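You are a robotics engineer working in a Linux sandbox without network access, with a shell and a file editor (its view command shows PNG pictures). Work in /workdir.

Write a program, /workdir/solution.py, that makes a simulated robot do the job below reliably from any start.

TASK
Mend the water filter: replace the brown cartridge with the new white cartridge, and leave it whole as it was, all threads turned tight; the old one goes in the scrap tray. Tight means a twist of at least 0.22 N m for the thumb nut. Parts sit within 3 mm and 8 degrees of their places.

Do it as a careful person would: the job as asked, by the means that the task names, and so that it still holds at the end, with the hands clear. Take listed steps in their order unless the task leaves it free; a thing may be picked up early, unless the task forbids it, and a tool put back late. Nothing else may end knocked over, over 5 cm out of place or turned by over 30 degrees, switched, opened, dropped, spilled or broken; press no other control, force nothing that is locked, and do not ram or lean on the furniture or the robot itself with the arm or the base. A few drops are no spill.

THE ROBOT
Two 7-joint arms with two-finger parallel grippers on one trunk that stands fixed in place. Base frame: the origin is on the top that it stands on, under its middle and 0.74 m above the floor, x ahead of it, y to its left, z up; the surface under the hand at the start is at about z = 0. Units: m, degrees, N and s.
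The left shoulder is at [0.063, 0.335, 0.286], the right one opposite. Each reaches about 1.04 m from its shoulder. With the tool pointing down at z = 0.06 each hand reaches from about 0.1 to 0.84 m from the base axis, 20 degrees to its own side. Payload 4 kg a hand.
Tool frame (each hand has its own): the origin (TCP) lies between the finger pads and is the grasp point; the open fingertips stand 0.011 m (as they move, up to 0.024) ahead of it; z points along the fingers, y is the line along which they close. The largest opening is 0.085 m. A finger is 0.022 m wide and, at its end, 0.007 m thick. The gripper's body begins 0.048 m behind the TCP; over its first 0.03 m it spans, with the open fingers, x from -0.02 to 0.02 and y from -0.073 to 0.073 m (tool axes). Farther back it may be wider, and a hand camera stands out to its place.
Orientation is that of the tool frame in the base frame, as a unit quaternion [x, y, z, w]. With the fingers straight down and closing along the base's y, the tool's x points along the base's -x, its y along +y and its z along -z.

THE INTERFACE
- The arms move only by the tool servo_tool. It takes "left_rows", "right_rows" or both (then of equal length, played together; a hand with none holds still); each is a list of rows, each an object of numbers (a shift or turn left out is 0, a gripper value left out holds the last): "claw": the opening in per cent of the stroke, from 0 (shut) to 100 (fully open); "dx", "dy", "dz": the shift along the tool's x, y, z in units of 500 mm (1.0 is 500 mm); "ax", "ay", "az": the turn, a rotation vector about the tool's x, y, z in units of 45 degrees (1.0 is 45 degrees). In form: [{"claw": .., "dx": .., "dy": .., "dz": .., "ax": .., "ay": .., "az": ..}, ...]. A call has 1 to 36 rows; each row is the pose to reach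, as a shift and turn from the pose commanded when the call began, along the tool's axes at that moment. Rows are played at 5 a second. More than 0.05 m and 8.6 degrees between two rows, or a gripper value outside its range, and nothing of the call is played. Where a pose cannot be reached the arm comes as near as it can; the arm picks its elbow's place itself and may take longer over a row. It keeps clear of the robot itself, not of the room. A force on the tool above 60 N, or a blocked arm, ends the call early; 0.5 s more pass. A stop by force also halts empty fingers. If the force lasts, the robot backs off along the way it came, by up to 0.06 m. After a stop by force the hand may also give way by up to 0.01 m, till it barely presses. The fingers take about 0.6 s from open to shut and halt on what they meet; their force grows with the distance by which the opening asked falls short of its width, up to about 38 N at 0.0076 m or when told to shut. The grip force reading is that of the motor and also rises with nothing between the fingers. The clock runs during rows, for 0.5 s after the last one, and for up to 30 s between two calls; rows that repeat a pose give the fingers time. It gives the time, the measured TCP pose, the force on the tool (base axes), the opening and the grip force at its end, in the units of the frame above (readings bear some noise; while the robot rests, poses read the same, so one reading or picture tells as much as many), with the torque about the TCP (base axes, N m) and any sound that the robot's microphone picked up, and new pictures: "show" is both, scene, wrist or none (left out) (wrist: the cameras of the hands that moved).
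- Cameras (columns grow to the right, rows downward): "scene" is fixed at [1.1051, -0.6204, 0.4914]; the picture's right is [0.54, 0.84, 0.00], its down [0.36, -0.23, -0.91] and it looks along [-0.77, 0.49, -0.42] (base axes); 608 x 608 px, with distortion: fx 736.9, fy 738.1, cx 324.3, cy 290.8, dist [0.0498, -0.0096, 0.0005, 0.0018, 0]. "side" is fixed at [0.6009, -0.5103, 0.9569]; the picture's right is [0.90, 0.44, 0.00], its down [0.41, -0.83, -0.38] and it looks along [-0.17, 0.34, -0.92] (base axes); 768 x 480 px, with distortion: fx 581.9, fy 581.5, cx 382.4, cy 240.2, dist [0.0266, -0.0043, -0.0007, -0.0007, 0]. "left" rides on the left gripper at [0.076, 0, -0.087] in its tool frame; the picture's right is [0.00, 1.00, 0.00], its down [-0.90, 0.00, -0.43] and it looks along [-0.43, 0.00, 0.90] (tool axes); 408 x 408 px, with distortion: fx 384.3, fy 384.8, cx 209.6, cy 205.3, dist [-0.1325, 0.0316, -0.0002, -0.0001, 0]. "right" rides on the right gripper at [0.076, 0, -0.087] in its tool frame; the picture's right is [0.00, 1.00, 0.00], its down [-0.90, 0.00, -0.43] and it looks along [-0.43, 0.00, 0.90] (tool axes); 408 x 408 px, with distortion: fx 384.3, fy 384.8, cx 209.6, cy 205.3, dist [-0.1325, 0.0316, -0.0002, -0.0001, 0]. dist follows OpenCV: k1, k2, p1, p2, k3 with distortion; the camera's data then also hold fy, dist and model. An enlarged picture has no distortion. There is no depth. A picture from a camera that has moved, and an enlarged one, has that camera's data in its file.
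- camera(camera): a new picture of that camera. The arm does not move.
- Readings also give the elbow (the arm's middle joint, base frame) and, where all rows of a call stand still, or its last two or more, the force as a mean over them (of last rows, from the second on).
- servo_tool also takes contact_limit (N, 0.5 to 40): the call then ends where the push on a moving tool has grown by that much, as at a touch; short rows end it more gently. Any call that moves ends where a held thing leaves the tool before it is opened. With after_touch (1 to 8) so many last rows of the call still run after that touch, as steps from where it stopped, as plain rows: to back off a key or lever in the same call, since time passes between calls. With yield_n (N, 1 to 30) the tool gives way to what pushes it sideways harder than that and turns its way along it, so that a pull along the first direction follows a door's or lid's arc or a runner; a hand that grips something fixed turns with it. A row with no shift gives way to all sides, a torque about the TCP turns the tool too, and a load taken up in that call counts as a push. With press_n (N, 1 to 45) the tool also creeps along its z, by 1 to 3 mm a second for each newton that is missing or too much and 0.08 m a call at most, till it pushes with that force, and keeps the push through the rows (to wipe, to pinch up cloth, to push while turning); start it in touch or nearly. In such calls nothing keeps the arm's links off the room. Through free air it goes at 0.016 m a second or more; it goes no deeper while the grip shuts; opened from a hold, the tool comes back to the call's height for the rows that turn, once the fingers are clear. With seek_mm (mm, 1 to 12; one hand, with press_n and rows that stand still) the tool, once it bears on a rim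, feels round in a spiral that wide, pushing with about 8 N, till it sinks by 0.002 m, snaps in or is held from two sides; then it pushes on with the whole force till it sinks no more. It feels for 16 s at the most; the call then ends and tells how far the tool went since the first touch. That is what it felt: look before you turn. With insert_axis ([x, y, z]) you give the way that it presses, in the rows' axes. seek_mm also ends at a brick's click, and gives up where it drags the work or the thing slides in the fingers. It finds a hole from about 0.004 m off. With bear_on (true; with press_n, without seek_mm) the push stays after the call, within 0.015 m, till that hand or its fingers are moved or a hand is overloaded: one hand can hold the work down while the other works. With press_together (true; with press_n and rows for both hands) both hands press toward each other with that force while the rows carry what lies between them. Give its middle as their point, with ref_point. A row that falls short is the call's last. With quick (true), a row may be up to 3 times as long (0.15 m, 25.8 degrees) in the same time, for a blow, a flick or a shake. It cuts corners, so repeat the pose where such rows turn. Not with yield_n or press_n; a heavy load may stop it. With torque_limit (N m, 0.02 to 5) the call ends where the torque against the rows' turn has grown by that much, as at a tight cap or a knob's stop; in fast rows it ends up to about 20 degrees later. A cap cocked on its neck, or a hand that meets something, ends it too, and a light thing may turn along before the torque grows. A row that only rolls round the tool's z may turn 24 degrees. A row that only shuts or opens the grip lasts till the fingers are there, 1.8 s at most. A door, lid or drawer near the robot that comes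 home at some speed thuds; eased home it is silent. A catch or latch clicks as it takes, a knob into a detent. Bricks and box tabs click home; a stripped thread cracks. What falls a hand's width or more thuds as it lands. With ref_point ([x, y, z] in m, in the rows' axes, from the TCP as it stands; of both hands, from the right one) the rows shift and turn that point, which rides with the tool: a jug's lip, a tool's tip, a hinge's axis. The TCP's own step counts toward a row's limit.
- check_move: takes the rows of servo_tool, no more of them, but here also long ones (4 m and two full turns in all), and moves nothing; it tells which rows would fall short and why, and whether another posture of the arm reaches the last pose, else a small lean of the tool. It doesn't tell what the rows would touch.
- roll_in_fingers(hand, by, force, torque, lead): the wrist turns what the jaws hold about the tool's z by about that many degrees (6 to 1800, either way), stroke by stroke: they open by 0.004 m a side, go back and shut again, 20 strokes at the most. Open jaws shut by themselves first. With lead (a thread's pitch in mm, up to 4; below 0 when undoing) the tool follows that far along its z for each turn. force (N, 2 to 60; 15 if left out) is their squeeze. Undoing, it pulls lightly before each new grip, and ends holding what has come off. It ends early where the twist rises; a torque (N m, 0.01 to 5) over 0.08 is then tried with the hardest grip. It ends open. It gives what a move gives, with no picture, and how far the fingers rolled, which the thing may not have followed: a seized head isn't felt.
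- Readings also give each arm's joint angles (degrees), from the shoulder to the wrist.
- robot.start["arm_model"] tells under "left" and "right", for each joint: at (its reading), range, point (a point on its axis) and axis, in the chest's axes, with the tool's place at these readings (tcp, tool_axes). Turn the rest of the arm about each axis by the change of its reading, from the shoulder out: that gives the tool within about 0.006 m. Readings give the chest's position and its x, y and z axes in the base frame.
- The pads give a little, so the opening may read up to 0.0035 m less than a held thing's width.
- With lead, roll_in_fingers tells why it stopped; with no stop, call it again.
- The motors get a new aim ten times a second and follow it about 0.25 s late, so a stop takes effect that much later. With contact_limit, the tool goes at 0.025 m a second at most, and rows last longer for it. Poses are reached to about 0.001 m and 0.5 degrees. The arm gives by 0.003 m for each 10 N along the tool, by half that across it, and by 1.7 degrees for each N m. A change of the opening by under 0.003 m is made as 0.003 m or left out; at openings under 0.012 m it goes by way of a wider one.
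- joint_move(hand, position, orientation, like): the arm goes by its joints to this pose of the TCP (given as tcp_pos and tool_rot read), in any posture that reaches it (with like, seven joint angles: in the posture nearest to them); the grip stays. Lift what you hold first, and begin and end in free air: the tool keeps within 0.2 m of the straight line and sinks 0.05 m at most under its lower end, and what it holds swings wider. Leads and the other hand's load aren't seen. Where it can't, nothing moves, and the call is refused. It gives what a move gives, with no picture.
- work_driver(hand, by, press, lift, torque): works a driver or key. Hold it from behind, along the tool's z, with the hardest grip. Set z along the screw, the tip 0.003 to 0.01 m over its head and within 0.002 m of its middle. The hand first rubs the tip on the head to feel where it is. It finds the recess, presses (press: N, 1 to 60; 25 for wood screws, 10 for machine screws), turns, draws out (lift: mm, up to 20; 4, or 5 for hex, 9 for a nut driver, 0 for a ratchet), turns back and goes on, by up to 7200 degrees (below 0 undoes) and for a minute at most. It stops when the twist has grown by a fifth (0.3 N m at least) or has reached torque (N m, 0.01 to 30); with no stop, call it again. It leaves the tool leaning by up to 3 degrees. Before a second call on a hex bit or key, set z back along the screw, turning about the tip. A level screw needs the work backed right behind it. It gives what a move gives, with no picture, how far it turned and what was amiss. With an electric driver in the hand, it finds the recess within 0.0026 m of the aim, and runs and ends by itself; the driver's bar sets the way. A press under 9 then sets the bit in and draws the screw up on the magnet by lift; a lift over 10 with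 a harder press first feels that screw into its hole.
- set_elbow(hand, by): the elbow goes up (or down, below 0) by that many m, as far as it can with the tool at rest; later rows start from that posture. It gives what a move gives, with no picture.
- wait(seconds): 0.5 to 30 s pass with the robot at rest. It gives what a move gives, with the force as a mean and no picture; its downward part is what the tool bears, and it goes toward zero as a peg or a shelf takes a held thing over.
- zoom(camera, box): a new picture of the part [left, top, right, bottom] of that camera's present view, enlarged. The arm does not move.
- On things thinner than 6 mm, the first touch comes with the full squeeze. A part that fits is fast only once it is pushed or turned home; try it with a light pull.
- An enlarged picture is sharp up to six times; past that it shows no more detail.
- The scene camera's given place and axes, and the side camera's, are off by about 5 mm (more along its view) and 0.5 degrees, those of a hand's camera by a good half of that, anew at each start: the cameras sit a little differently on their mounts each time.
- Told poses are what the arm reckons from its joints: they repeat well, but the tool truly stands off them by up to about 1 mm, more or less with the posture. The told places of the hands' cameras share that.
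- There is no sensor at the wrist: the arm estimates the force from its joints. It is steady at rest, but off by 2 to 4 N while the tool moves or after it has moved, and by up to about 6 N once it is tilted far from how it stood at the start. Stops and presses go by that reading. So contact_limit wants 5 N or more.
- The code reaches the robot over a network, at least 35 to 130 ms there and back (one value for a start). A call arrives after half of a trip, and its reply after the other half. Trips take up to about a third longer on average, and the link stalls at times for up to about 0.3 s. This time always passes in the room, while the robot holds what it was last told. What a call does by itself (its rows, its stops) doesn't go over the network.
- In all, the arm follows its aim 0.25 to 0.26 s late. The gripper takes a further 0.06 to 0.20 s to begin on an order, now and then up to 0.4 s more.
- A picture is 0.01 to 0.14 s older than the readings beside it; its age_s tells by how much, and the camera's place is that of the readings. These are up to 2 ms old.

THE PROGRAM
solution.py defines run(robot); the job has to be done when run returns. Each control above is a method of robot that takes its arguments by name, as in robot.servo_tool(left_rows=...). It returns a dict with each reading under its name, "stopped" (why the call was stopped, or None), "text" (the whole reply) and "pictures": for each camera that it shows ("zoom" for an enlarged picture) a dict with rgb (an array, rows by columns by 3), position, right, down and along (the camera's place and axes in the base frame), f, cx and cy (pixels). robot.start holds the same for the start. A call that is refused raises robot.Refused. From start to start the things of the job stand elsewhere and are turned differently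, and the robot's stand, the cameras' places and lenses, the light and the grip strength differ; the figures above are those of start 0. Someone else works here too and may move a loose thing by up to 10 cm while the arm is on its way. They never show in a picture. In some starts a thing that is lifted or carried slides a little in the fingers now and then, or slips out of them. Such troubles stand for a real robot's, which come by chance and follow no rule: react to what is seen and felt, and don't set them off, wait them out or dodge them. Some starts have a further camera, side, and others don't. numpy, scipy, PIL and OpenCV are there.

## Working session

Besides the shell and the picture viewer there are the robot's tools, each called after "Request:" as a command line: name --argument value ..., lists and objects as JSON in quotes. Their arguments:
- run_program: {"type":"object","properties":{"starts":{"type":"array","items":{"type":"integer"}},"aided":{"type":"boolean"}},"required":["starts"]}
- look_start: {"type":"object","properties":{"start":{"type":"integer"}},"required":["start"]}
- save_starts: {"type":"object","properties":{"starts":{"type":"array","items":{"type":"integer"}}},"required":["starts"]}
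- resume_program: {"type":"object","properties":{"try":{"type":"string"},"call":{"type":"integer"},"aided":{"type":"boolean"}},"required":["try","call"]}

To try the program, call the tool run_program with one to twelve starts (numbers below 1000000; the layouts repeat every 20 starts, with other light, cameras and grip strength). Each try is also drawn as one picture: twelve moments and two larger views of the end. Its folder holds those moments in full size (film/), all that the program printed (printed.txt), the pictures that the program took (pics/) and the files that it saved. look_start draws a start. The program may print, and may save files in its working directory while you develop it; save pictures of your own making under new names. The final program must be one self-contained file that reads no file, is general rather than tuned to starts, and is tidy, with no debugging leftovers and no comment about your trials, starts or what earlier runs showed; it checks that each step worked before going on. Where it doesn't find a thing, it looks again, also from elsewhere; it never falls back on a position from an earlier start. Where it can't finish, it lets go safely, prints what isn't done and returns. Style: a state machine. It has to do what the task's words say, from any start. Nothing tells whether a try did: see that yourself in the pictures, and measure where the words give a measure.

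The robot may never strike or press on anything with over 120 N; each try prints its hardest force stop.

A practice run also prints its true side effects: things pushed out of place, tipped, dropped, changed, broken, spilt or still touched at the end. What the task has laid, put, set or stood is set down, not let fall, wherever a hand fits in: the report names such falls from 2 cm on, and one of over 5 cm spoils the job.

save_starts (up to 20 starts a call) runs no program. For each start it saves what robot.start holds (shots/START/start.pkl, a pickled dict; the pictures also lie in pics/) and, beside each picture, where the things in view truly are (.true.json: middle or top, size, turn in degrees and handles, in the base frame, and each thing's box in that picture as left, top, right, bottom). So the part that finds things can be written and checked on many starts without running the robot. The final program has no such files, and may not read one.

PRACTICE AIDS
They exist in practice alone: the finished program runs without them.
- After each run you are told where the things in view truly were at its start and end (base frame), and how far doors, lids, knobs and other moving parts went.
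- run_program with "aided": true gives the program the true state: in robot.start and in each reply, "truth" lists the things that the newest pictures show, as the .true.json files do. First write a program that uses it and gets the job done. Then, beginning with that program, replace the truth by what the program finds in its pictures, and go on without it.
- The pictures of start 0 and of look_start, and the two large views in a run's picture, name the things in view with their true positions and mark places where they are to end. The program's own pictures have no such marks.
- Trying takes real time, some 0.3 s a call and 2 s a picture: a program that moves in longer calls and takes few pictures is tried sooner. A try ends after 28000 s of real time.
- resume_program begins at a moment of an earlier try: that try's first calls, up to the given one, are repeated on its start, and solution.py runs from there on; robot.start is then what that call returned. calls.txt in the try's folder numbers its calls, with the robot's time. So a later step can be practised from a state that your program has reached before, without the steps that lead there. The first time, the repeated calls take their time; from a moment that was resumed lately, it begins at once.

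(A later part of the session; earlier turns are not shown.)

```bash
cd /workdir && sed -n 420,800p src/e_job.py; cat src/z_log.py; cat x_drop.py; cat x_resume.py; cat resume.py; cat t33.py; cat f.sh
```

```text
    def lower_through(self, *stages):
        """Lower the held part's foot to one (height, step) after the other. Tells whether it met something."""
        return any(self.arm.feel(self.arm.tcp - (self.foot_height() - height) * UP, step)
                   for height, step in stages if self.foot_height() > height + 0.001)

    def seat_on_rod(self):
        """Lower the held part from over the rod to its seat; where it catches, feel round for the way on."""
        part = self.held[0]
        entry = ROD_TOP - part.hollow
        seat = part.seat + THREAD * (part == NUT)
        self.arm.align(*self.threading(ROD_TOP + 0.005))
        if part.hollow and not self.lower_through((entry + 0.005, 0.004)):
            self.arm.align(*self.threading(entry + 0.005))
        for _ in range(4):
            self.lower_through((max(entry - 0.016, seat + 0.006), 0.0015), (seat + 0.006, 0.004), (seat - 0.008, 0.0015))
            self.check_hold()
            note("seat", part.name, ((from_tool(self.held[1], *self.arm.measured()).foot - self.site - seat * UP) * 1000).round(1), self.arm.read("contact_force"))
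            if self.foot_height() < seat + 0.0025:
                return
            self.arm.play([row()] * 5, press_n=8, seek_mm=3)
        raise Setback(f"the {part.name} did not go down to its seat")

    def nut_grasp(self):
        """The nut's pose on the rod, and where the TCP goes to take it."""
        pose = self.on_rod(NUT)
        return pose, grasp_tcp(NUT, pose, hand_axes(0))

    def go_to_nut(self, yaw):
        """Take hold of the nut on the rod, with the hand turned by `yaw` from its easiest attitude."""
        self.over_filter(lambda: self.above_rod(0.19, yaw), open_gap(NUT))
        pose, tcp = self.nut_grasp()
        self.take(NUT, pose, tcp, hand_axes(outward(self.site) + yaw))
        self.held = None

    def regrip_nut(self, turned):
        """After a stroke of so many degrees, open, go back and take the nut again."""
        self.rise = float(np.clip(self.rise + PITCH * turned / 360, 0, THREAD + 0.002))
        if self.arm.roll(-turned, gap=open_gap(NUT)):
            raise Setback(self.arm.reply["stopped"])
        self.arm.move(on_table(self.arm.tcp) + self.nut_grasp()[1][2] * UP, gap=0)
        self.arm.set_gap(0)
        if not self.gripping(NUT):
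            raise Setback("the fingers missed the thumb nut")

    def break_nut_loose(self):
        """Give the nut its first stroke, bearing down on it so that the base does not turn along."""
        grasp = self.arm.tcp
        self.arm.move(grasp - 0.005 * UP)
        if self.arm.roll(NUT_STROKE):
            raise Setback("the thumb nut could not be turned")
        self.arm.move(grasp)
        self.regrip_nut(NUT_STROKE)

    def comes_free(self):
        """Try what is in the fingers with a light pull, and go back if it is fast."""
        start, before = self.arm.tcp, self.arm.measured()[0]
        self.arm.feel(start + 0.007 * UP, step=0.001)
        free = self.arm.measured()[0][2] > before[2] + 0.0017
        note("pull", free, round((self.arm.measured()[0][2] - before[2]) * 1000, 1), round(self.rise * 1000, 1))
        if not free:
            self.arm.move(start)
        return free

    def lift_off(self):
        """Draw the held part off the rod; if the weight shows that the filter comes along, set it back."""
        start = self.arm.tcp
        self.arm.move(start + (ROD_TOP + 0.015 - self.foot_height()) * UP, step=0.012, rest=True)
        note("weight", self.arm.read("contact_force"))
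        if self.arm.read("contact_force")[2] < -8:
            self.arm.feel(start - 0.01 * UP, limit=10)
            self.held = None
            raise Setback(f"the {self.stack[-1].name} is still fast")
        self.unstack(self.held[0])
        self.check_hold()

    def unstack(self, part):
        if part in self.stack:
            self.stack.remove(part)
            self.rise, self.astray = 0.0, False

    def wanted(self):
        """The part that has to go on the rod next, if any."""
        if OLD not in self.stack and self.discarded and len(self.stack) < len(MENDED):
            return MENDED[len(self.stack)]
        return None

    # -------------------------------------------------------------- the states

    def make_room(self):
        """Move the idle hand aside, and bring the working arm into an easy posture."""
        idle = Arm(self.robot, "left")
        idle.move(idle.tcp + 0.06 * UP)
        idle.move(IDLE_PLACE)
        self.arm.unwind()
        return State.SURVEY

    def survey(self):
        """Map the table and find the filter."""
        views = self.map_table()
        self.eye.cast = np.median([view.cast for view in views], axis=0)
        views = itertools.chain(views[-1:], self.views_from(SURVEY[3:] + SURVEY[:2]))
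        self.site, self.surveyed = on_table(self.search(assembly(self.stack, self.rise), views).foot), True
        return State.CHOOSE

    def calibrate(self):
        """Find how the camera really sits on the hand, from pictures of the filter at three rolls of the wrist."""
        self.over_filter(lambda: self.above_rod(0.27))
        views = [self.look(self.site + 0.07 * UP, 0.09)]
        self.arm.move(self.site + 0.19 * UP, rest=True)
        for degrees in (0, 115, -230):
            if degrees:
                self.arm.roll_wrist(degrees)
                self.arm.move(self.arm.tcp, rest=True)
            views.append(self.look(self.site + NUT.seat * UP, 0.05))
        self.arm.roll_wrist(115)
        fit = fit_mount(views, assembly(self.stack).shape, self.site)
        note("mount", (fit.pose.foot * 1000).round(1), (fit.values[3:6] * 1000).round(1), np.degrees(fit.values[6:]).round(2), f"{fit.edges:.2f}")
        if fit.edges < 0.65:
            raise Setback("the pictures of the filter do not agree")
        self.eye.mount, self.site, self.calibrated = fit.values[3:], on_table(fit.pose.foot), True
        return State.CHOOSE

    def choose(self):
        """Decide from what is known what has to be done next."""
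        if not self.surveyed:
            return State.SURVEY
        if not self.calibrated:
            return State.CALIBRATE
        if self.held:
            if self.held_squarely() and self.held[0] in (OLD, self.wanted()):
                return State.DISCARD if self.held[0] == OLD else State.FIT
            return State.PARK
        if None in self.loose.values():
            return State.FIND
        if self.astray:
            return State.TAKE_OFF
        if OLD in self.stack:
            return State.UNSCREW if NUT in self.stack else State.TAKE_OFF
        if self.stack != MENDED or not self.discarded:
            return State.FETCH
        return State.INSPECT if self.tight else State.SCREW_DOWN

    def unscrew(self):
        """Turn the nut off the rod, stroke by stroke, and lift it away."""
        self.go_to_nut(-NUT_STROKE / 2)
        self.tight = False
        if self.rise < PITCH:
            self.break_nut_loose()
        for _ in range(30):
            nearly_off = self.rise > 0.75 * THREAD
            if self.arm.roll(NUT_STROKE, rate=12, torque_limit=STIFF) if nearly_off else self.arm.roll(NUT_STROKE):
                self.astray = nearly_off
                raise Setback("the thumb nut could not be turned")
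            grip_height = self.arm.tcp[2] - self.nut_grasp()[0].foot[2]
            if nearly_off and self.comes_free():
                self.held = (NUT, Pose(grip_height * UP, -UP))
                self.lift_off()
                return State.CHOOSE
            self.regrip_nut(NUT_STROKE)
        raise Setback("the thumb nut does not come off")

    def take_off(self):
        """Take the top part of the stack and draw it off the rod."""
        part = self.stack[-1]
        self.over_filter(lambda: self.above_rod(max(0.18, part.seat + self.rise + part.height + 0.05)), open_gap(part))
        pose, axes = self.on_rod(part), hand_axes(outward(self.site))
        self.take(part, pose, grasp_tcp(part, pose, axes), axes)
        if self.comes_free():
            self.lift_off()
            return State.CHOOSE
        if part == NUT:     # it has fallen back on the rod and caught the thread
            self.unstack(NUT)
            return State.START_NUT
        self.held = None
        raise Setback(f"the {part.name} is fast")

    def find(self):
        """Look for a part whose place is not known: on the rod, where it went missing, and all over the table."""
        part = next(part for part, pose in self.loose.items() if pose is None)
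        lost_at, self.lost_at = self.lost_at, self.site     # if this search fails, the next begins at the rod
        viewpoints = SURVEY
        if lost_at is not None:
            if np.linalg.norm(on_table(lost_at) - self.site) < 0.04 and self.found_on_rod(part):
                return State.CHOOSE
            viewpoints = ((lost_at[:2], 0.38, 0),) + SURVEY
        pose = self.search(part, self.views_from(viewpoints))
        if np.linalg.norm(on_table(middle(part, pose)) - self.site) < 0.012 and self.fits_next(part):
            self.count_to_stack(part, underside(part, pose) - part.seat)
        else:
            self.loose[part] = pose
        if part == OLD:
            self.discarded = self.table.in_tray(OLD, pose)
        return State.CHOOSE

    def fetch(self):
        """Take up the part that is needed next."""
        part = self.wanted() or OLD
        if self.hemmed_in(part):
            return State.NUDGE
        with self.found_anew_on_setback(part):
            planned = self.approach(part, self.grasps)
            _, tcp, axes, _ = min(grasp_options(part, self.loose[part]), default=planned,
                                  key=lambda grasp: angle_of(grasp.axes.T @ planned.axes))
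            self.tried.append((tcp, axes))
            self.take(part, self.loose[part], tcp, axes)
        del self.loose[part]
        self.tried.clear()
        self.arm.move(drawn_into_reach(self.arm.tcp + 0.025 * UP, axes), step=0.01, rest=True)
        self.check_hold()
        return State.CHOOSE

    def nudge(self):
        """With shut fingers, push the part that is needed next away from what it lies against."""
        part = self.wanted() or OLD
        with self.found_anew_on_setback(part):
            _, tcp, axes, push = self.approach(part, self.nudges)
            self.tried.append((tcp, axes))
            self.arm.move(tcp + stand_off(axes), gap=0)
            self.arm.set_gap(0)
            self.arm.align(tcp + 0.7 * stand_off(axes), axes)
            self.arm.feel(tcp, step=0.004)
            note("nudge from", ((self.arm.tcp - tcp) * 1000).round(1))
            self.arm.feel(self.arm.tcp + push, step=0.003, limit=8)
            note("nudge to", ((self.arm.tcp - tcp) * 1000).round(1))
            self.arm.move(self.arm.tcp - 0.1 * push + stand_off(axes), step=0.012)
        self.lose_track(part)
        return State.CHOOSE

    def park(self):
        """Set the held part down on the table, for later or to take it afresh."""
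        self.put_down(self.table_merits, 0.0, may_lie=True)
        return State.CHOOSE

    def discard(self):
        """Stand the old cartridge in the scrap tray."""
        self.put_down(self.tray_merits, TRAY_FLOOR, may_lie=False)
        self.discarded = True
        return State.CHOOSE

    def fit(self):
        """Thread the held part over the rod and lower it to its seat."""
        part = self.held[0]
        self.sight_rod()
        if not self.check_hold() or not self.held_squarely():
            return State.PARK
        self.arm.move(*self.threading(ROD_TOP + 0.012))
        self.seat_on_rod()
        if part == NUT:
            return State.START_NUT
        self.let_go(part)
        self.loose[part], self.lost_at = None, self.site
        if not self.found_on_rod(part) or self.astray:
            raise Setback(f"the {part.name} is not on its seat")
        return State.CHOOSE

    def start_nut(self):
        """Turn the nut, which has just been set on the rod, about its own axis, and see that its thread has caught."""
        pivot = from_tool(self.held[1], *self.arm.pose).foot
        swings = [turn(UP, -angle) for angle in np.linspace(0, NUT_STROKE, 17)[1:]]
        poses = [(pivot + swing @ (self.arm.tcp - pivot), swing @ self.arm.axes) for swing in swings]
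        stiff = self.arm.play(self.arm.rows_through(poses), torque_limit=STIFF)
        note("start", self.arm.read("tcp_pos"), self.arm.read("contact_force"))
        if self.comes_free():
            raise Setback("the thumb nut has not caught its thread")
        self.stack.append(NUT)
        self.rise = THREAD - PITCH * NUT_STROKE / 360 * (not stiff)
        self.let_go(NUT)
        return State.CHOOSE

    def screw_down(self):
        """Run the nut most of the way down in quick strokes."""
        self.go_to_nut(NUT_STROKE / 2)
        while self.rise > 1.2 * PITCH and not self.arm.roll(-NUT_STROKE, rate=12, torque_limit=STIFF):
            self.regrip_nut(-NUT_STROKE)
        note("run down to", round(self.rise * 1000, 1))
        return State.TIGHTEN

    def tighten(self):
        """Turn the nut on till it takes the whole twist, and takes it again at a second try."""
        for _ in range(int(self.rise / PITCH) + 3):
            self.tight = self.arm.screw(360, TIGHT) and self.arm.screw(30, TIGHT)
            self.rise = 0.0 if self.tight else max(self.rise - PITCH, 0.0)
            if self.tight:
                self.let_go(NUT)
                return State.CHOOSE
        raise Setback("the thumb nut does not get tight")

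    def inspect(self):
        """See that the nut sits on the housing and the old cartridge in the tray, and move clear."""
        self.over_filter(lambda: self.above_rod(0.2), STROKE)
        rise = self.rise_on_rod(NUT)
        if rise is None:
            raise Setback("the thumb nut is not to be seen on the rod")
        if rise > SEATED:
            self.rise = rise
            return State.UNSCREW
        place = middle(OLD, self.loose[OLD])
        self.loose[OLD] = self.search(OLD, self.views_from(((place[:2], 0.36, 0),) + SURVEY))
        self.discarded = self.table.in_tray(OLD, self.loose[OLD])
        if not self.discarded:
            return State.CHOOSE
        print("Done: the white cartridge is in, the thumb nut is tight and the brown cartridge is in the scrap tray.")
        return State.END

    def recover(self):
        """Free the hand, or note that its load is gone, and rise clear of everything.

        Where the same step has failed twice, the arm takes an easy posture and the table is surveyed again.
        """
        if self.held:
            part = self.held[0]
            self.unstack(part)
            if not self.gripping(part):
                self.held, self.loose[part], self.lost_at = None, None, self.arm.tcp
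        if not self.held and self.arm.gap > 0.01:
            self.arm.set_gap(self.arm.gap + 0.012)
        hang = -(self.bulk() @ self.arm.axes.T)[:, 2].min()
< truncated lines 318-377 >
....look = _logged_look
class _Stop(BaseException): pass
class _Spy:
    def __init__(self, robot): self._r = robot
    def __getattr__(self, name):
        f = getattr(self._r, name)
        if not callable(f) or name == 'Refused': return f
        def g(**k):
            if NOTE['time'] > TIME_LIMIT or NOTE.get('calls', 0) > 2500: raise _Stop()
            NOTE['calls'] = NOTE.get('calls', 0) + 1
            r = f(**k)
            if r.get('truth'): NOTE['truth'] = r['truth']
            if r.get('time') is not None: NOTE['time'] = r['time']
            NOTE['moves'] = NOTE.get('moves', 0) + 1
            if r.get('stopped') and 'as much as was asked' not in r['stopped']: note('   stopped:', r['stopped'][:110])
            if 'out of reach' in r.get('text', '') and name != 'check_move': note('   short:', [l for l in r['text'].splitlines() if 'out of reach' in l][0][60:200])
            return r
        return g
_PARTS = {p.name: p for p in (OLD, NEW, COLLAR, HOUSING, NUT)}
def _dump(job):
    plain = {k: v for k, v in job.__dict__.items() if k not in ('make_room', 'robot', 'arm', 'eye', 'table', 'stack', 'loose', 'held', 'setbacks')}
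    lens = {k: v for k, v in job.eye.lens.items() if k != 'rgb'}
    return dict(plain=plain, stack=[p.name for p in job.stack], loose={p.name: q and tuple(q) for p, q in job.loose.items()},
                held=job.held and (job.held[0].name, tuple(job.held[1])), maps=job.table.maps, leaflet=job.table.leaflet, arm=(job.arm.tcp, job.arm.axes),
                eye=(job.eye.mount, job.eye.cast, job.eye.offset, job.eye.attitude, lens), reply={k: v for k, v in job.arm.reply.items() if k.startswith('right_') or k in ('time', 'stopped')})
def _restore(robot, d):
    job = object.__new__(Job); job.__dict__.update(d['plain']); job.robot = robot
    job.arm = object.__new__(Arm); job.arm.robot, job.arm.side, job.arm.reply = robot, 'right', d['reply']; job.arm.tcp, job.arm.axes = d['arm']
    job.eye = object.__new__(Eye); job.eye.arm = job.arm
    job.eye.mount, job.eye.cast, job.eye.offset, job.eye.attitude, job.eye.lens = d['eye']; job.eye.lens['rgb'] = np.zeros((408, 408, 3))
    job.table = Table(); job.table.maps, job.table.leaflet = d['maps'], d['leaflet']; job.setbacks = []
    job.stack = [_PARTS[n] for n in d['stack']]; job.loose = {_PARTS[n]: q and Pose(*q) for n, q in d['loose'].items()}
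    job.held = d['held'] and (_PARTS[d['held'][0]], Pose(*d['held'][1]))
    return job
def _hook(state):
    method = getattr(Job, state.name.lower())
    def hooked(self):
        note(f"[{NOTE['time']:.0f}] {state.name} call {NOTE.get('moves', 0)}")
        with open('states.pkl', 'ab') as f:
            pickle.dump((NOTE.get('moves', 0), state.name, base64.b64encode(zlib.compress(pickle.dumps(_dump(self))))), f)
        return method(self)
    setattr(Job, state.name.lower(), hooked)
for _s in State:
    if _s not in (State.CHOOSE, State.END): _hook(_s)
_run = run
def run(robot):
    global Job
    spy = _Spy(robot)
    if 'RESUME' in globals():
        NOTE['moves'] = RESUME[0]
        job = _restore(spy, pickle.loads(zlib.decompress(base64.b64decode(RESUME[2]))))
        job.make_room = lambda: State[RESUME[1]]
        Job = lambda robot: job
    try:
        _run(spy)
    except _Stop:
        print('DEV STOP')


def note(*words):
    with open('notes.txt', 'a') as f:
        print(*words, f'#{len(LOG)}', file=f)
_print = print
def print(*words, **k):
    if 'file' not in k: note(*words)
    _print(*words, **k)
np.set_printoptions(suppress=True)
MOST_SETBACKS = globals().get('DEV_SETBACKS', 6)
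MOST_STEPS = globals().get('DEV_STEPS', 50)

# development: let parts fall now and then
DEV_SETBACKS, DEV_STEPS, TIME_LIMIT = 14, 100, 1900
_DROP = {'rng': None, 'job': None, 'n': 0}
_init, _move = Job.__init__, Arm.move
def _init2(self, robot):
    _init(self, robot); _DROP['job'] = self
    _DROP['rng'] = np.random.default_rng(int(abs(self.arm.tcp).sum() * 1e5))
Job.__init__ = _init2
def _move2(self, tcp, axes=None, step=0.035, gap=None, rest=False):
    job = _DROP['job']
    if job and job.held and _DROP['n'] < 5 and np.linalg.norm(tcp - self.tcp) > 0.02 and _DROP['rng'].random() < 0.17:
        rows = self.rows_to(tcp, self.axes if axes is None else axes, step)
        k = int(_DROP['rng'].integers(0, len(rows))) + 1
        self.play(rows[:k])
        self.set_gap(2 * job.held[0].radius + 0.005); self.play([row()] * 2); self.set_gap(0)
        _DROP['n'] += 1
        note('DROP', job.held[0].name, self.tcp.round(3))
        raise Setback('dropped on purpose')
    return _move(self, tcp, axes, step, gap, rest)
Arm.move = _move2

RESUME = (26, 'UNSCREW', b'eJzt3X2MHOddB/CZ2GfHdZqkSYhqGir3BXGg1BBApZTIa9miG7LUMv4PlOjYu1vfbjjfXvb24tgkqLS1HaMJIXQMtAj1BSqUQCsUSvpC03VribpSANVqS0WF5EAoiCSqC3WInISwt7uz8zzzvMzzPPM8zzzP+Pdt5duXmef5feaZ9927vG/z6dceCoONPBjPRjOry83OSrzxcPNap9+Ko5tX1g+vHt01t9DttXYdXl/ud5q9XvNoHF0z12stdFfW+r31hX78oTiaGU0ZR1tXFseTfChuBMfjfeF8fDI+GM82wsam43F7azSz2D+62tqY5apD74pPPTR+d1MU3h7v37//zteGGf3TCPrx/Kl9b/yjH33irq2f/E7tv6//py/92K1fHwSTxMO3o63L3bX+XLMf74+uXlnvz/U6a624nkwSXb223ruvdbS1GD8UvW6hudyZ7zX7o2fbFjtrC83e4vDJqWim31lq9+NT69HMWr+58Bvx3cMlcN18r3tkZedwon6vs7g0XBjXrrWGTaws7VzoLi83e0Nru7u+Nnwhjrb12+uH53cOS4hb0cxytzss48E4uu5Ie7gYkTbaW9rbNhZLezu6UG4cMl94ddvSL3/q32t/cM+bH3jh5/5u8NI3P37sd/7kg7UNJnuugJqLo7lOxGvR5nZreXG4cDYfbq6ujQf2SLe7SKnjcuPcibh9fXTV/G3ooDxAG5S9B87SO2Ym1BnJvjWGVZBnDuUl75aDWY/igLilGNXjkYNdq06HadxGrxYcpgdp3C27IHahUg46Ti+DVw+vTAnHuK2yGHSHwNy0bkyuWVjftHr4NQo6pk3ZYNCKJivlNsCYDG3KAoOEEFPktpDHMOGg9o8Xk6NgQ8J0m84sIgsKXCLEyN9EiAVkx5H2g69l8g0xGNYcIeXsUKkl5D3BRaLbQV2yKo7pIwccyi0xGJoh2hi5l5L5e2+3HVmPGYhGB78tyrtlOIoOCOVdnQytDu4JfPowbVAjxZaDFJXkKARBi0dOeDWuW5YcWCNpY/og4o4iEIZDsFG3HGnZqEMXRMJRAFIhx+jNdJLMI+ccjBtEk7rdcKgPyITgikMZwlyvtO2yrDqQ98cPRwwtEDmHKiQZD/y+T/KWDoikQ/G0N0DXo9QxGQ4dEAMO2pVGmH2DeOaJIyTeCJL/a4HIOtQgtPEIU4eGNUvaoQIJSEcqRJyuOyYLPFP8dDB0nPjKO1R2WbgDub8Y4GeQnjmwN0ItxxAFh9oxhLE7TjU+OMhNA3NoGBAVh/y9XoYjcx/FIwdnoIodRIw42DNmn6IDVUCh6FD7QIcNC8L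C27p2B6dcriO3YRMOVn/syRmKIP1ZbEC0OjiTUzkBugModrWu6KD3lz8P8RL+UFWh05E/C2X1wg+LBSiqjmx/IjOgt90TGY6gNGzTITgDdvWXqR55atcRSraRXABOZ8QcATKFZUco10JaZTInen2eDlWoBingoO1/chzTf9MBwRnThm06pELcvcoeytMpnXaghSZd00/nlTYRm+UTjuRVvAzXx4N0MM66VGJNIeYIlC8LLULSYsPsuoS8o8YoAzLqldpvoYtC2wzegacAowQIs89CDPsQVpcFGcylo/rrXfkM8mBe8P4V3ZEnLIKg7amKXQsyS+W/W4xB3Imb7IT1K8gmNVuQnpBbEPohQlhdDlaXxSFCVuW6xdYAQw5NEFZLWhiULY89SSB3EZhtOaTuzDUxiLt8vAkobglD5iRX1yZOhfDeprElHPgDdn9aIPlKJUeYnOPmj74eCZcRMnY4Qg7KnQXdCqRc4nU6Rzn8sdcHob0TBOh9fV0iM4xpgRREMLnJPH5Q9DSYs8S0ITLNI89CnKRaPXN5aVZgHbA+d1KBZDdzIwy6A+1rsiDTJ/KQyb/k0c/UIZ3iCDGH4ojQllWmH60O+rEQ61EBkj29MRMehL4I5R28fbsZB00S4CuaLCRpR+fWIAAh3srcC5AcDDrLAmT0CvmBKjK5ynhY2UQyn0JMViSsFI0OSxCkZNprig6KzLAEP3jQeiYviRxy0E8buC9KOCiypDErjiAgX5EdD8qOOkXoHhz6wmJNq+QIaMtKr4O2rDhTy27oabsmHeTiM+HAOps2pM9B6ZZd/2QOydUKbTTbhchyU0EIQFQcmS71Opgd8yGyCMMOXudciKyDKDxzUWaMwW9aijE54czOjj310kE0b9TBX7P0OcLikNwCGHNJHj1yx6PoCVZ+BayZpAYkIA4fmcKZi0yXo/j5IemgFW12AyElKoqMg2zUFiTpV3JtIhzI2a72Kw6palRD7hb03/5RLk7KkYEEuq857EBoDh8hQYhDAp8dxPWsf5DJXjdhGLvlY8WBHD88d6TPPYVw7sB5BcnudK19bGDUof+kpCTH9GXfIAL3x/TBbDoY3XrnYE3nOsSqoxyI/tMsgw7dlZYGCXM2Ep8gthDlQAwg7DvMIGxDzCksOkwirEHI7nyE0HryzsHqxSsIpwOPFPzPRz1ycFMRhmbIFemgzV5gSZQG0btUHHaUCAFHcYdOSFUcEl1rbUwzRHOnXjj0r1fl3IqTaA9rmXe0LMmR1/n0bWxi3olvOY48CMJNfiRzOOXI6x0tOUC/DsDuy1VHgJeePnPRweodLzjAVJxmrTKkHdgGbnZLV3MEzI+SVRzWIUmd/OZwBzKzUYcMZDR5bmuZg6HAeNgeELHWAmxVElmvijokCDKOUNpRACJrEOsNr9i0Q8WA9ZZzOEf2aoIOeYiqQawzvGKDjiIMkw5JSCGG8GUU3aHzg+gyHToHxDCjiEMKYsPBPH745mBt53m9g8MthwTEikNx+7DmKHoczO/dkiPTJ9ltWj7NIdKmfQdRA1LNtCrsrFGkkfIdaDHTopCtxXeH1HiIQkyVnqllWlPqEOzcSUco7xCEmCo9U8rkp/eOSekhsp0Ld+6SA/lZCYfCeiUGMVM4WUj6E3miEWKocqIMrBz0RdEGXHQEyROZFkp3YEPgu2NaOv5Erg3nHMH0iVQbpTtC7M9+hPKOXIjB+pESpo4QdYie8k4accER0BxSf5TGDQd1PKT6L98RIuMRpMMg27+LjrQuqWYccKQPpr3Kdl+6I3OrBzv7lWumZAdSSqGZ3XEUCjjcCjjcCjjcCjjcCjjcCjjcCjjcCjjcCjjcCjjcCjjcCjjcCjjcCjjcCjjcCjjcCjjcCjjcCjjcCjjcypXg8AnCdTB/WzfAGph+PWfyr0IVKqXjLUgF/Xrq5H/4OyF9YrPZ6Cjux/PR5n6veTRub2lvawTH4/b2k/HBeLYRNi43zp2I27tP7T1w1lZNEAgEAoFAIBAIxN0oXAw5GKWLOueienXqVtSvsl1KodsFzqTgbQ9HUvz+jQvRcR+q9Oi6oVZu2AqvIFyGPw4+wx9IRRx5jOpAyi5QMFUZkKo4KgOpiqMykKo4KgOpiqMykKo4KgOpiqMykKo4rpzT97ILFA04HEtFGFxH2bVJpRoKpqPssuRTDQXNUXZFiqmGIuMou5giqYYidZRdR+FUQwGBQCAQCAQCgUAgEAgEAoFAIBAIBAKBQCAQCAQCgUAgEAgEAoFAIBAIBAKBQCAQCAQCgUAgEAgEAoFAIBAIBAKBQCAQCAQCgUAgEAgEAoFAIBAIBAKBQCAQCAQCgUAgEAgEAoFAIBAIBAKBQCAQCAQCgUAgEAgEAoFAIBAIBAKBQLxO3I/nT186EY6eRDO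rzdVWL25vaW9rBMfj9vaT8cF4thE2LjfOnYjbu0/tPXC25IIhEAgEUnrCsgvQlIo4wrASkLBCjgpAwmo4wrASkDA0AClhoZhwlDC4YagZstFOCWupXkfSkHVHGOqDoO1YdoT6HBoXSLG+dfTvikOpAGy2MiQkQ7777IyOOLw8qqd7l2owUIePEqrDQ8h0TfJ7vSIcnl6np9vDeN0KfHUEFXFkDsSBrw5s5zQdGA8TZh+Dw5n47CC2Dx8TVsdBbiAextvjRSZVMGykKo6gKhQ/L/7IeHrVBIFAtMbXGyhEqgLxwkEvEavch1tz9AozhTuvoJUY+jEAmWTr9fUmL77++PtZDuVDPZrDeVZSH/+zNV9uw5MKmsN1CE1BOhzfZEIGg+ZwGBIyHZkjuuPjIeMorUiBiDpc310JOdweilFYCNxRXn2iqc54sIcEmcb5CDnKLFAw+Bd9WCuWqb719VGmY1yApmbKdmiSOODQAgmZEIu7KT3ffS5/QDSERbDrKN6TEwwNKWE8aM1q+w53yQ70e6tqjdqHMFot1qmDDqVeXXDo6LZ0h6Z+S3bo6pjPML7D0tZzjsMwRF/PfIQxR5jfu2yLXIapUxPtEO54mHNQVi3+5y+5zZFDYMcxlaBdqfednZNAGQCgvaM1ZMuRa4nJMD4gaRH0eqSa4K5VRh20xrESJBtjDasFB635oo7Rs6DYXkMqjA4KOjJt2HPo+SICNktIu92rqWpm19keijjINmwOCNKHcs/oaEznxx5oLZ3sG+2pwBKczpDsr9I1K5BvTS54zcVWhOkM2L921iud13DT4UieI/teqwOix4F/9FSgPenO9TCmp2rTp2T7GgsnO9fFyF7yYRsI69RBX7QxEEc6MNbGQ+uNhoC4M1Z02cj1r0dC2Tzw3ZXpSxA2Q+5ASHlmczzI7qadSvUckk8KrqnyYa1TMl2jx3FGs/oKZhbB6FHx1numTealjoEwlpv0gKR01iAbT8G+mNdjgc3xKB72daXl8SgY/jHQH0jI3Vf55GDczvPPwb3P4JODcpbrpyMvZRcpEnA4livI4QWkGorqjEcgQCm7wNwwPk7z0ZFU6jOjQoGFDYFAIBAIBHJFpRKnf5OrBu8vI7LfUshKfCHl1ukJJL9McNgMONwKONxKegxkTmGzHOWE6QGdNYHdgtSSjgUL4oUDO6WiV+yDI3M2RXdYrUgpxDkhfSKLFamF2FHRSvbLMdlCqBNZrko+6f6Wc/3kPmPyX14Iie2dmMiDhHm/ieePg39h7o0j55dqfHOwvk3qm6Mq4+G/g/VV63QCD1IlRzWOg6N/mQy/HPiXc7H3PXMw3weH1XC28Mn7VstRTsiNN5t5Eh7F+7j+F8whEAgEAoFAIBAIBAKBQCAQhwI30yAQCAQCgUAgEAgEAoFAIBAIBAKBQCB2UokPpqrxrfuq/PZARRjM3+PyKfgvpXjnyflL0gjMtbGa1pZXfv7vD5UAm9ShUDt9ePJ/ic2Qg/FfCdMC00uJ+/F8tKnZ6cXtLe1tjeB43N5+Mj4YzzbCxuXGuRNxe/epvQfOau0T4mL425I34W066GRl1ScYscFwfnDExsL9lUzA4cfGwjo3mL7v00bPhLC2F0fDXLt8cJCbgJcO2rbsoQMvzWsGUpyvjkxxvq5W2eo8dZDleemglOejg1afZ4SNUGv0nSEyHG5CKDXyFa5KMhXmI/yAiKbsqikRKNhpB+U0hPlfN3HYEZLnhZy/dOksBC2GtgJRp3cPkhaDVcWpkoDQ/2qhuZJpvbGK4pTInAefyGjdwiXxVhnKXMRnQVbXN049vEIEHfYg7Gr4ReQ6eKNpILQFS1++ufNR3zdZe049YiUwZpjuIwKLWwgHoeJAZkqOQGbr5xVSzJG8if0wmlxG/t+CZc5j88BR2CGy77WQK8ehsmJZKT23iuIDYqPy3CI0QGxUnldDdR3yEBuV55RQZYcQhPnJrRWVeYed0RFziEAYdyQEZtYRww5LCvFboPntoI3hL9uIaQflkZGIOvIhaGv4q4GF9cuwA+nFRPV4D1og2IpF68QQAO1CjyOkO0QHtFjEHTIX6rQ3xk+8deCvGRsWCYfEHTnay+OnhhjGHZnNwwkHrwjmhNj9RdcdnAktncNLOYQ/BeF0Z8VBr4pfn7g3MHh+QuleCiLunUxvhiHroJ5x+OigHuIkHMmcRh252wdapCCW0alZh64gzdO71M0oyaGdYdWRrre+O4j3vXSY/DDdtCPTmRGDBYe12HKYpllymB8hCw6qzAsI2YV5hwlIKQ76x2KaHbYhXJ+iwxaDecKgx0Fp2LSD9Y6sKQiy3ySz6mC9hU8lMx6oxng4DGzdlncYv/2WLZXpQNcJhfGwGtHeXXcEgr077xC8wHHfIXao8sAhtmv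0wSG0b6yKQ9fXUUxGrPeqOMQghkvNqU90OocdEt077ZCA+ODQte81Xm5ufcITOuvQCTFea36BgpO5zKDtfJnXumKMslQ6xoOY0lSx3BKFJpJZqariKAMitBKIr1bJDPoLFagwfwq3Hew6KBNJOWxGtA63HeKFOOyQK8RVh2AlIW8GByCCpSCvOclgVkWZKGeOch25X2rjveCSQ/bjGaGJHHcIY8HhnqOcs0P9Dmuf0pp2WE9VHHohVXFUBTJp0XsI1mBVHB5DwOEWxHrlhiDgAIgRB/mtV18hdJg1jkEE6vHRgTfrK4No00eH6B1XxxkMXEUgDjGKyZ1xFGzCvEPDN8QKNwAO7Q6kJXqbXjiQtljNGhRQ+1NwoK2xGzZRPLu3gg5O07or53am02EVcuU58r4oQD7WsjAEo204sE9y6G2bEdD7UmWIOMqGCLZDPKyswyREE6Nsh67hEHMYgwgwnHeIGMS7FnNohggSnHbIGIo5zEIq4pBl6HboglypDvF2BR2aIOAQdrCuP7RCZB0K24ebDvnzkjyHFoi8Q+yCVsahA6Lg4FYS+u0gi5JxaICAQ9wh0BU4TDsku3LOodiVRw6jEJsOk1uIM46CEHDodhSDgEO7oxDEJUcRCDgMOApAtDuUD+iuOZKrDaQP8b5ccoSTdpEuhLtyylEk4HAsVXEoQsqumkxVHGqQsoumpCoOJUjZNdNSFUdlIFVxqEDKLpmaqjgUIGVXzAg4HAs4HAs4HEtVHHKQsovlpCoOKUjZtfJSFYcMpOxSuakIQwJSdqE5qYpD4nudbsdzx7Q6rx2ixYtCguTDpDBvypzvTJtnOJLJIvPeAYE4GR37Fxe2Tn2OIprJnAXaK9ehr70SGVobLMehvUHNkAL9Ff4tSXuOnFlVATYdIrMqC+w4VOdzCaI0UymMbANyzeoRaICQDZRC0O8QaFC/wLrDFEG7g92gUUJRBmM7t02AWEzcj+fXT986M34WbWr2DsftLe1tjeB43N5+Mj4YzzbCxqbhkxtP7Xvjy+++5V86779Qe+WtNz9zw46nB29vvueRe7/87dpGK5S5GptOjOa744kf3PvHD7z6b7XDpx/c+/bZf6j92enz7zt3/j9qn/nofx3ozJ+t7Xj/o4utHd8b/Png8hde2vHV2i8c+MdPdD/wn7X++U/90Pde95Nf/JGbbz/42UefHWz0cyKONrWOtuJZssMt4zJ/6rO713/p3I7m4KnPX3jq96/dMzj57G9dfK7Tqj18+G0H7tndr71l6be/9uT5pdqNN/34mTc91BqVXx984+WPPP7443/B1u9cvv/YJ2/961pwxy3P/es731372Te88/anDj45yNO/8tj3z793fs9g1+997KXbvvv84K967UdfeOA7g/Eyv1h7x76N9n5iMP555+CrX/jcw1suvqeWTDeZb1Tmg/FsdPVqd63T73RXOCP1xK6VPw2/+M3aTZ+uP3PspmcH7bduFD8eqWim11lq9zlzTyquJRVOKhpJo82L3SO8rpNyE9aEMem6udxdWeLMnUydLIxkoY3mDg/F9T33b356mL+Prlq4f/jsnp8ZZfjs6PBZ57EPD/OR6KpDG8/uv2Y85ebFzhqNOzPuc/bF2bse+cqlM4P77n3T6y+842OZAfnhAbqxRDOHu4ut5Tja0msudprDBzPNpdbcWlyvnRlPtd4fvtZrrS4fjTdGa+tav7u62lqM90eb+53DrWFdjWhc1+tH4zDXX1idGw5pfHc8W69d+MANK3/48IH64OkDd9x8ccvv1mvffno0dSu6djJ5t7s81+v2x9M//41X/+fJX/xEvfa3i792y19efVu99s9nRk3UB49/9Ev3nfvMz7eiG8czLnRX+s2F/tyhbm+hNZp78INx2/XBy+PFWK997cOjJdiKrh/PdLjVXNmJzHGp/umbjj1zR33wv8ff/Llfee74sOJLX3nkrtkXW9E1SX29e9fHU9e+/NzGVM/XBx889sxwxt8k21/qdVbnjnQW++3hEvybb73rxK/eeSl6Q/Jec211Um699vnxnNEN4zfv6XZW+jubK0vLrfGi2zM7Xv71MzsPjVIfXJi8sufu58fOM9dMwHt+Onlw3VjeiraP220tz3ePjKv/9fn3nv/+Y6/UB9/a9393Pfr1/fXad9dffPUtr+1qra/v+n/hmR/D')
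# usage: resume.py run_dir call  -> writes x_resume.py
import sys,pickle
f=open(f'runs/{sys.argv[1]}/states.pkl','rb')
while True:
    s=pickle.load(f)
    if s[0]==int(sys.argv[2]): break
open('x_resume.py','w').write(f'\nRESUME = {s!r}\n'); print(s[:2])
# planner offline, on the FETCH states of a run
from dev import *
def restore(d):
    job=object.__new__(Job); job.__dict__.update(d['plain']); job.tried=[]
    job.arm=object.__new__(Arm); job.arm.side='right'; job.arm.reply=d['reply']; job.arm.tcp,job.arm.axes=d['arm']
    job.table=Table(); job.table.maps,job.table.leaflet=d['maps'],d['leaflet']; job.stack=[PARTS[n] for n in d['stack']]; job.loose={PARTS[n]:q and Pose(*q) for n,q in d['loose'].items()}
    job.held=d['held'] and (PARTS[d['held'][0]],Pose(*d['held'][1])); return job
if __name__=='__main__':
  for run in sys.argv[1].split(','):
    last=None
    for call,name,d in states(run):
        if name!='FETCH': continue
        job=restore(d); part=job.wanted() or OLD; pose=job.loose[part]; c=middle(part,pose)
        if last is not None and np.linalg.norm(last-c)<0.01: continue
        last=c; t=time.time(); hem=job.hemmed_in(part); t=time.time()-t; h=job.obstacles(but=part)
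        g=min(job.grasps(part,pose,h),key=lambda o:o.cost,default=None)
        s=f'{run[-3:]} {call} {part.name[:7]} {(c*1000).round()} ax{pose.axis.round(1)} {t:.1f}s grasp '+(f'{g.cost:.2f} z{g.axes[:,2].round(1)}' if g else 'none')
        if t>0.6 or hem:
            n=min(job.nudges(part,pose,h),key=lambda o:o.cost,default=None)
            s+=f' HEM={hem} '+(f'{n.cost:.2f} push {bearing(n.push):.0f} tip {((n.tcp+0.024*n.axes[:,2]-on_table(c))*1000).round()} yaw {bearing(n.axes[:,0]):.0f} z{n.axes[:,2].round(1)}' if n else 'none')
        print(s)
f () 
{ 
    grep -v -E "^(left_|right_|seek time| #|option|touch|chest)" runs/$1/notes.txt | sed -e 's/stopped in row \([0-9]*\) (right hand): the force on the tool changed.*got/STOP\1/' -e 's/stopped in row . (right hand)://' | cut -c1-150
}
```

```bash
cd /workdir && sed -n 722,800p src/e_job.py; sed -n 1,22p src/z_log.py; cat dev.py | head -60; cat ed.py
```

```text
        return State.END

    def recover(self):
        """Free the hand, or note that its load is gone, and rise clear of everything.

        Where the same step has failed twice, the arm takes an easy posture and the table is surveyed again.
        """
        if self.held:
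            part = self.held[0]
            self.unstack(part)
            if not self.gripping(part):
                self.held, self.loose[part], self.lost_at = None, None, self.arm.tcp
        if not self.held and self.arm.gap > 0.01:
            self.arm.set_gap(self.arm.gap + 0.012)
        hang = -(self.bulk() @ self.arm.axes.T)[:, 2].min()
        lift = max(0.03, 0.16 + hang - self.arm.tcp[2]) if self.arm.tcp[2] < 0.3 else 0.0
        clear = drawn_into_reach(self.arm.tcp + lift * UP, self.arm.axes)
        wound_up = self.arm.wound_up
        self.arm.play(self.arm.rows_to(clear, self.arm.axes, 0.012))
        stuck = any(self.setbacks.count(last) > 1 for last in self.setbacks[-1:])
        if wound_up or stuck:
            self.arm.unwind()
        if stuck and not self.held:
            self.surveyed = False
        return State.CHOOSE

    def give_up(self):
        """Set down what is in the hand, move clear, and tell what is left undone."""
        with contextlib.suppress(Setback, self.robot.Refused):
            self.recover()
            if self.held:
                self.park()
        with contextlib.suppress(Setback, self.robot.Refused):
            if self.held:
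                self.arm.feel(on_table(self.arm.tcp), step=0.005)
                self.let_go(self.held[0])
            self.recover()
        undone = [f"the {part.name} is not fitted" for part in MENDED if part not in self.stack]
        undone += ["the thumb nut is not tight"] * (not self.tight)
        undone += ["the brown cartridge is not in the scrap tray"] * (not self.discarded)
        print("Not done:", "; ".join(undone) or "the last check of the work")
        return State.END


def run(robot):
    job, state, steps = Job(robot), State.MAKE_ROOM, 0
    while state is not State.END:
        steps += state is not State.CHOOSE
        if steps > MOST_STEPS or len(job.setbacks) > MOST_SETBACKS:
            state = State.GIVE_UP
        try:
            state = getattr(job, state.name.lower())()
        except (Setback, robot.Refused) as trouble:
            print(f"Setback in {state.name}: {trouble}")
            job.setbacks.append((state, tuple(job.stack)))
            state = State.RECOVER


# ---- development hooks (not part of the final program)
import pickle, traceback, base64, zlib
LOG = []
NOTE = {'time': 0.0}
TIME_LIMIT = globals().get('TIME_LIMIT', 1300)
_look = Eye.look
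def _logged_look(self, point=None, radius=None, load=None):
    v = _look(self, point, radius, load)
    names = [f.name for f in traceback.extract_stack()[-4:-1]]
    data = {k: x for k, x in v.data.items() if k != 'rgb'}
    data['png'] = cv2.imencode('.png', np.asarray(v.data['rgb']))[1]
    with open('log.pkl', 'ab') as f:
        pickle.dump(dict(tag='/'.join(names), pic=data, hand=v.hand, mount=self.mount.copy(), cast=self.cast, time=self.arm.reply['time'],
                    load=v.load and (v.load[0].name, tuple(v.load[1])), point=point, truth=NOTE.get('truth')), f)
    LOG.append(1)
    return v
Eye.look = _logged_look
class _Stop(BaseException): pass
class _Spy:
    def __init__(self, robot): self._r = robot
import pickle,json,glob,time,os,sys
exec(''.join(open(f).read() for f in sorted(glob.glob('src/[a-x]_*.py'))))
np.set_printoptions(precision=2,suppress=True,linewidth=170)
PARTS={p.name:p for p in (OLD,NEW,COLLAR,HOUSING,NUT)}
def draw(view,shape,pose,im=None,col=(0,255,0)):
    im=bgr(view) if im is None else im
    for p in view.edges(shape,pose)[1]: cv2.circle(im,(int(p[0]*8),int(p[1]*8)),5,col,-1,cv2.LINE_AA,3)
    return im
def bgr(view): return np.asarray(view.data['rgb'])[:,:,::-1].copy()
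def label(im,t): cv2.putText(im,str(t),(5,25),0,0.8,(0,0,255),2); return im
def sheet(ims,cols,size,out='pics/m.png'):
    ims=[cv2.resize(i,(size,size),interpolation=cv2.INTER_AREA) for i in ims]
    while len(ims)%cols: ims.append(np.zeros_like(ims[0]))
    cv2.imwrite(out,np.vstack([np.hstack(ims[i:i+cols]) for i in range(0,len(ims),cols)]))
def load(s):
    d=pickle.load(open(f'shots/{s}/start.pkl','rb')); T={}
    for f in glob.glob(f'shots/{s}/pics/*.true.json'):
        for t in json.load(open(f))['things']: T.setdefault(t['name'],t)
    return d,T
def log(run):
    L=[]
    with open(sorted(glob.glob(f'runs/*{run}/log.pkl'))[-1],'rb') as f:
        while True:
            try: L.append(pickle.load(f))
            except EOFError:
                if L and 'cast' not in L[0] and 'map_table' in L[0]['tag']:
                    c=np.median([view(l).cast for l in L[:3]],axis=0)
                    for l in L: l['oldcast']=c
                return L
def view(l,mount=None):
    d=dict(l['pic']); d['rgb']=cv2.imdecode(d['png'],1)
    return View(d,l['mount'] if mount is None else mount,l['hand'],l['load'] and (PARTS[l['load'][0]],Pose(*l['load'][1])),l['cast'] if 'cast' in l else l.get('oldcast'))
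def true(l,name):
    for t in l['truth'] or []:
        if t['name']==name: return t

def drawfit(v,shape,pose,im=None):
    im=bgr(v) if im is None else im
    scale=v.pixels_per_metre(pose.foot+pose.axis*shape[0].high)
    marks,px,nm=v.edges(shape,pose,max(0.0012,2.5/scale))
    if len(px)==0: return im
    t,w=v.nearest_edges(px,nm,max(0.0005*scale,1.5))
    ok=w*(abs(((px-t)*nm).sum(1))/max(0.0005*scale,0.9)<1)
    for p,o in zip(px,ok): cv2.circle(im,(int(p[0]*8),int(p[1]*8)),8,(0,int(255*o),int(255*(1-o))),-1,cv2.LINE_AA,3)
    return im
def notes(run): return open(sorted(glob.glob(f'runs/*{run}/notes.txt'))[-1]).read().splitlines()
def states(run):
    import zlib,base64
    S=[]
    with open(sorted(glob.glob(f'runs/*{run}/states.pkl'))[-1],'rb') as f:
        while True:
            try: s=pickle.load(f)
            except EOFError: return S
            S.append((s[0],s[1],pickle.loads(zlib.decompress(base64.b64decode(s[2])))))
def sub(path, old, new, count=1):
    path='/workdir/src/'+path
    s=open(path).read()
    assert old in s, (path, old[:70])
    open(path,'w').write(s.replace(old,new,count))
def between(path, start, end, new):
    path='/workdir/src/'+path
    s=open(path).read()
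    i=s.index(start); j=s.index(end,i+1) if end else len(s)
    open(path,'w').write(s[:i]+new+s[j:])
```

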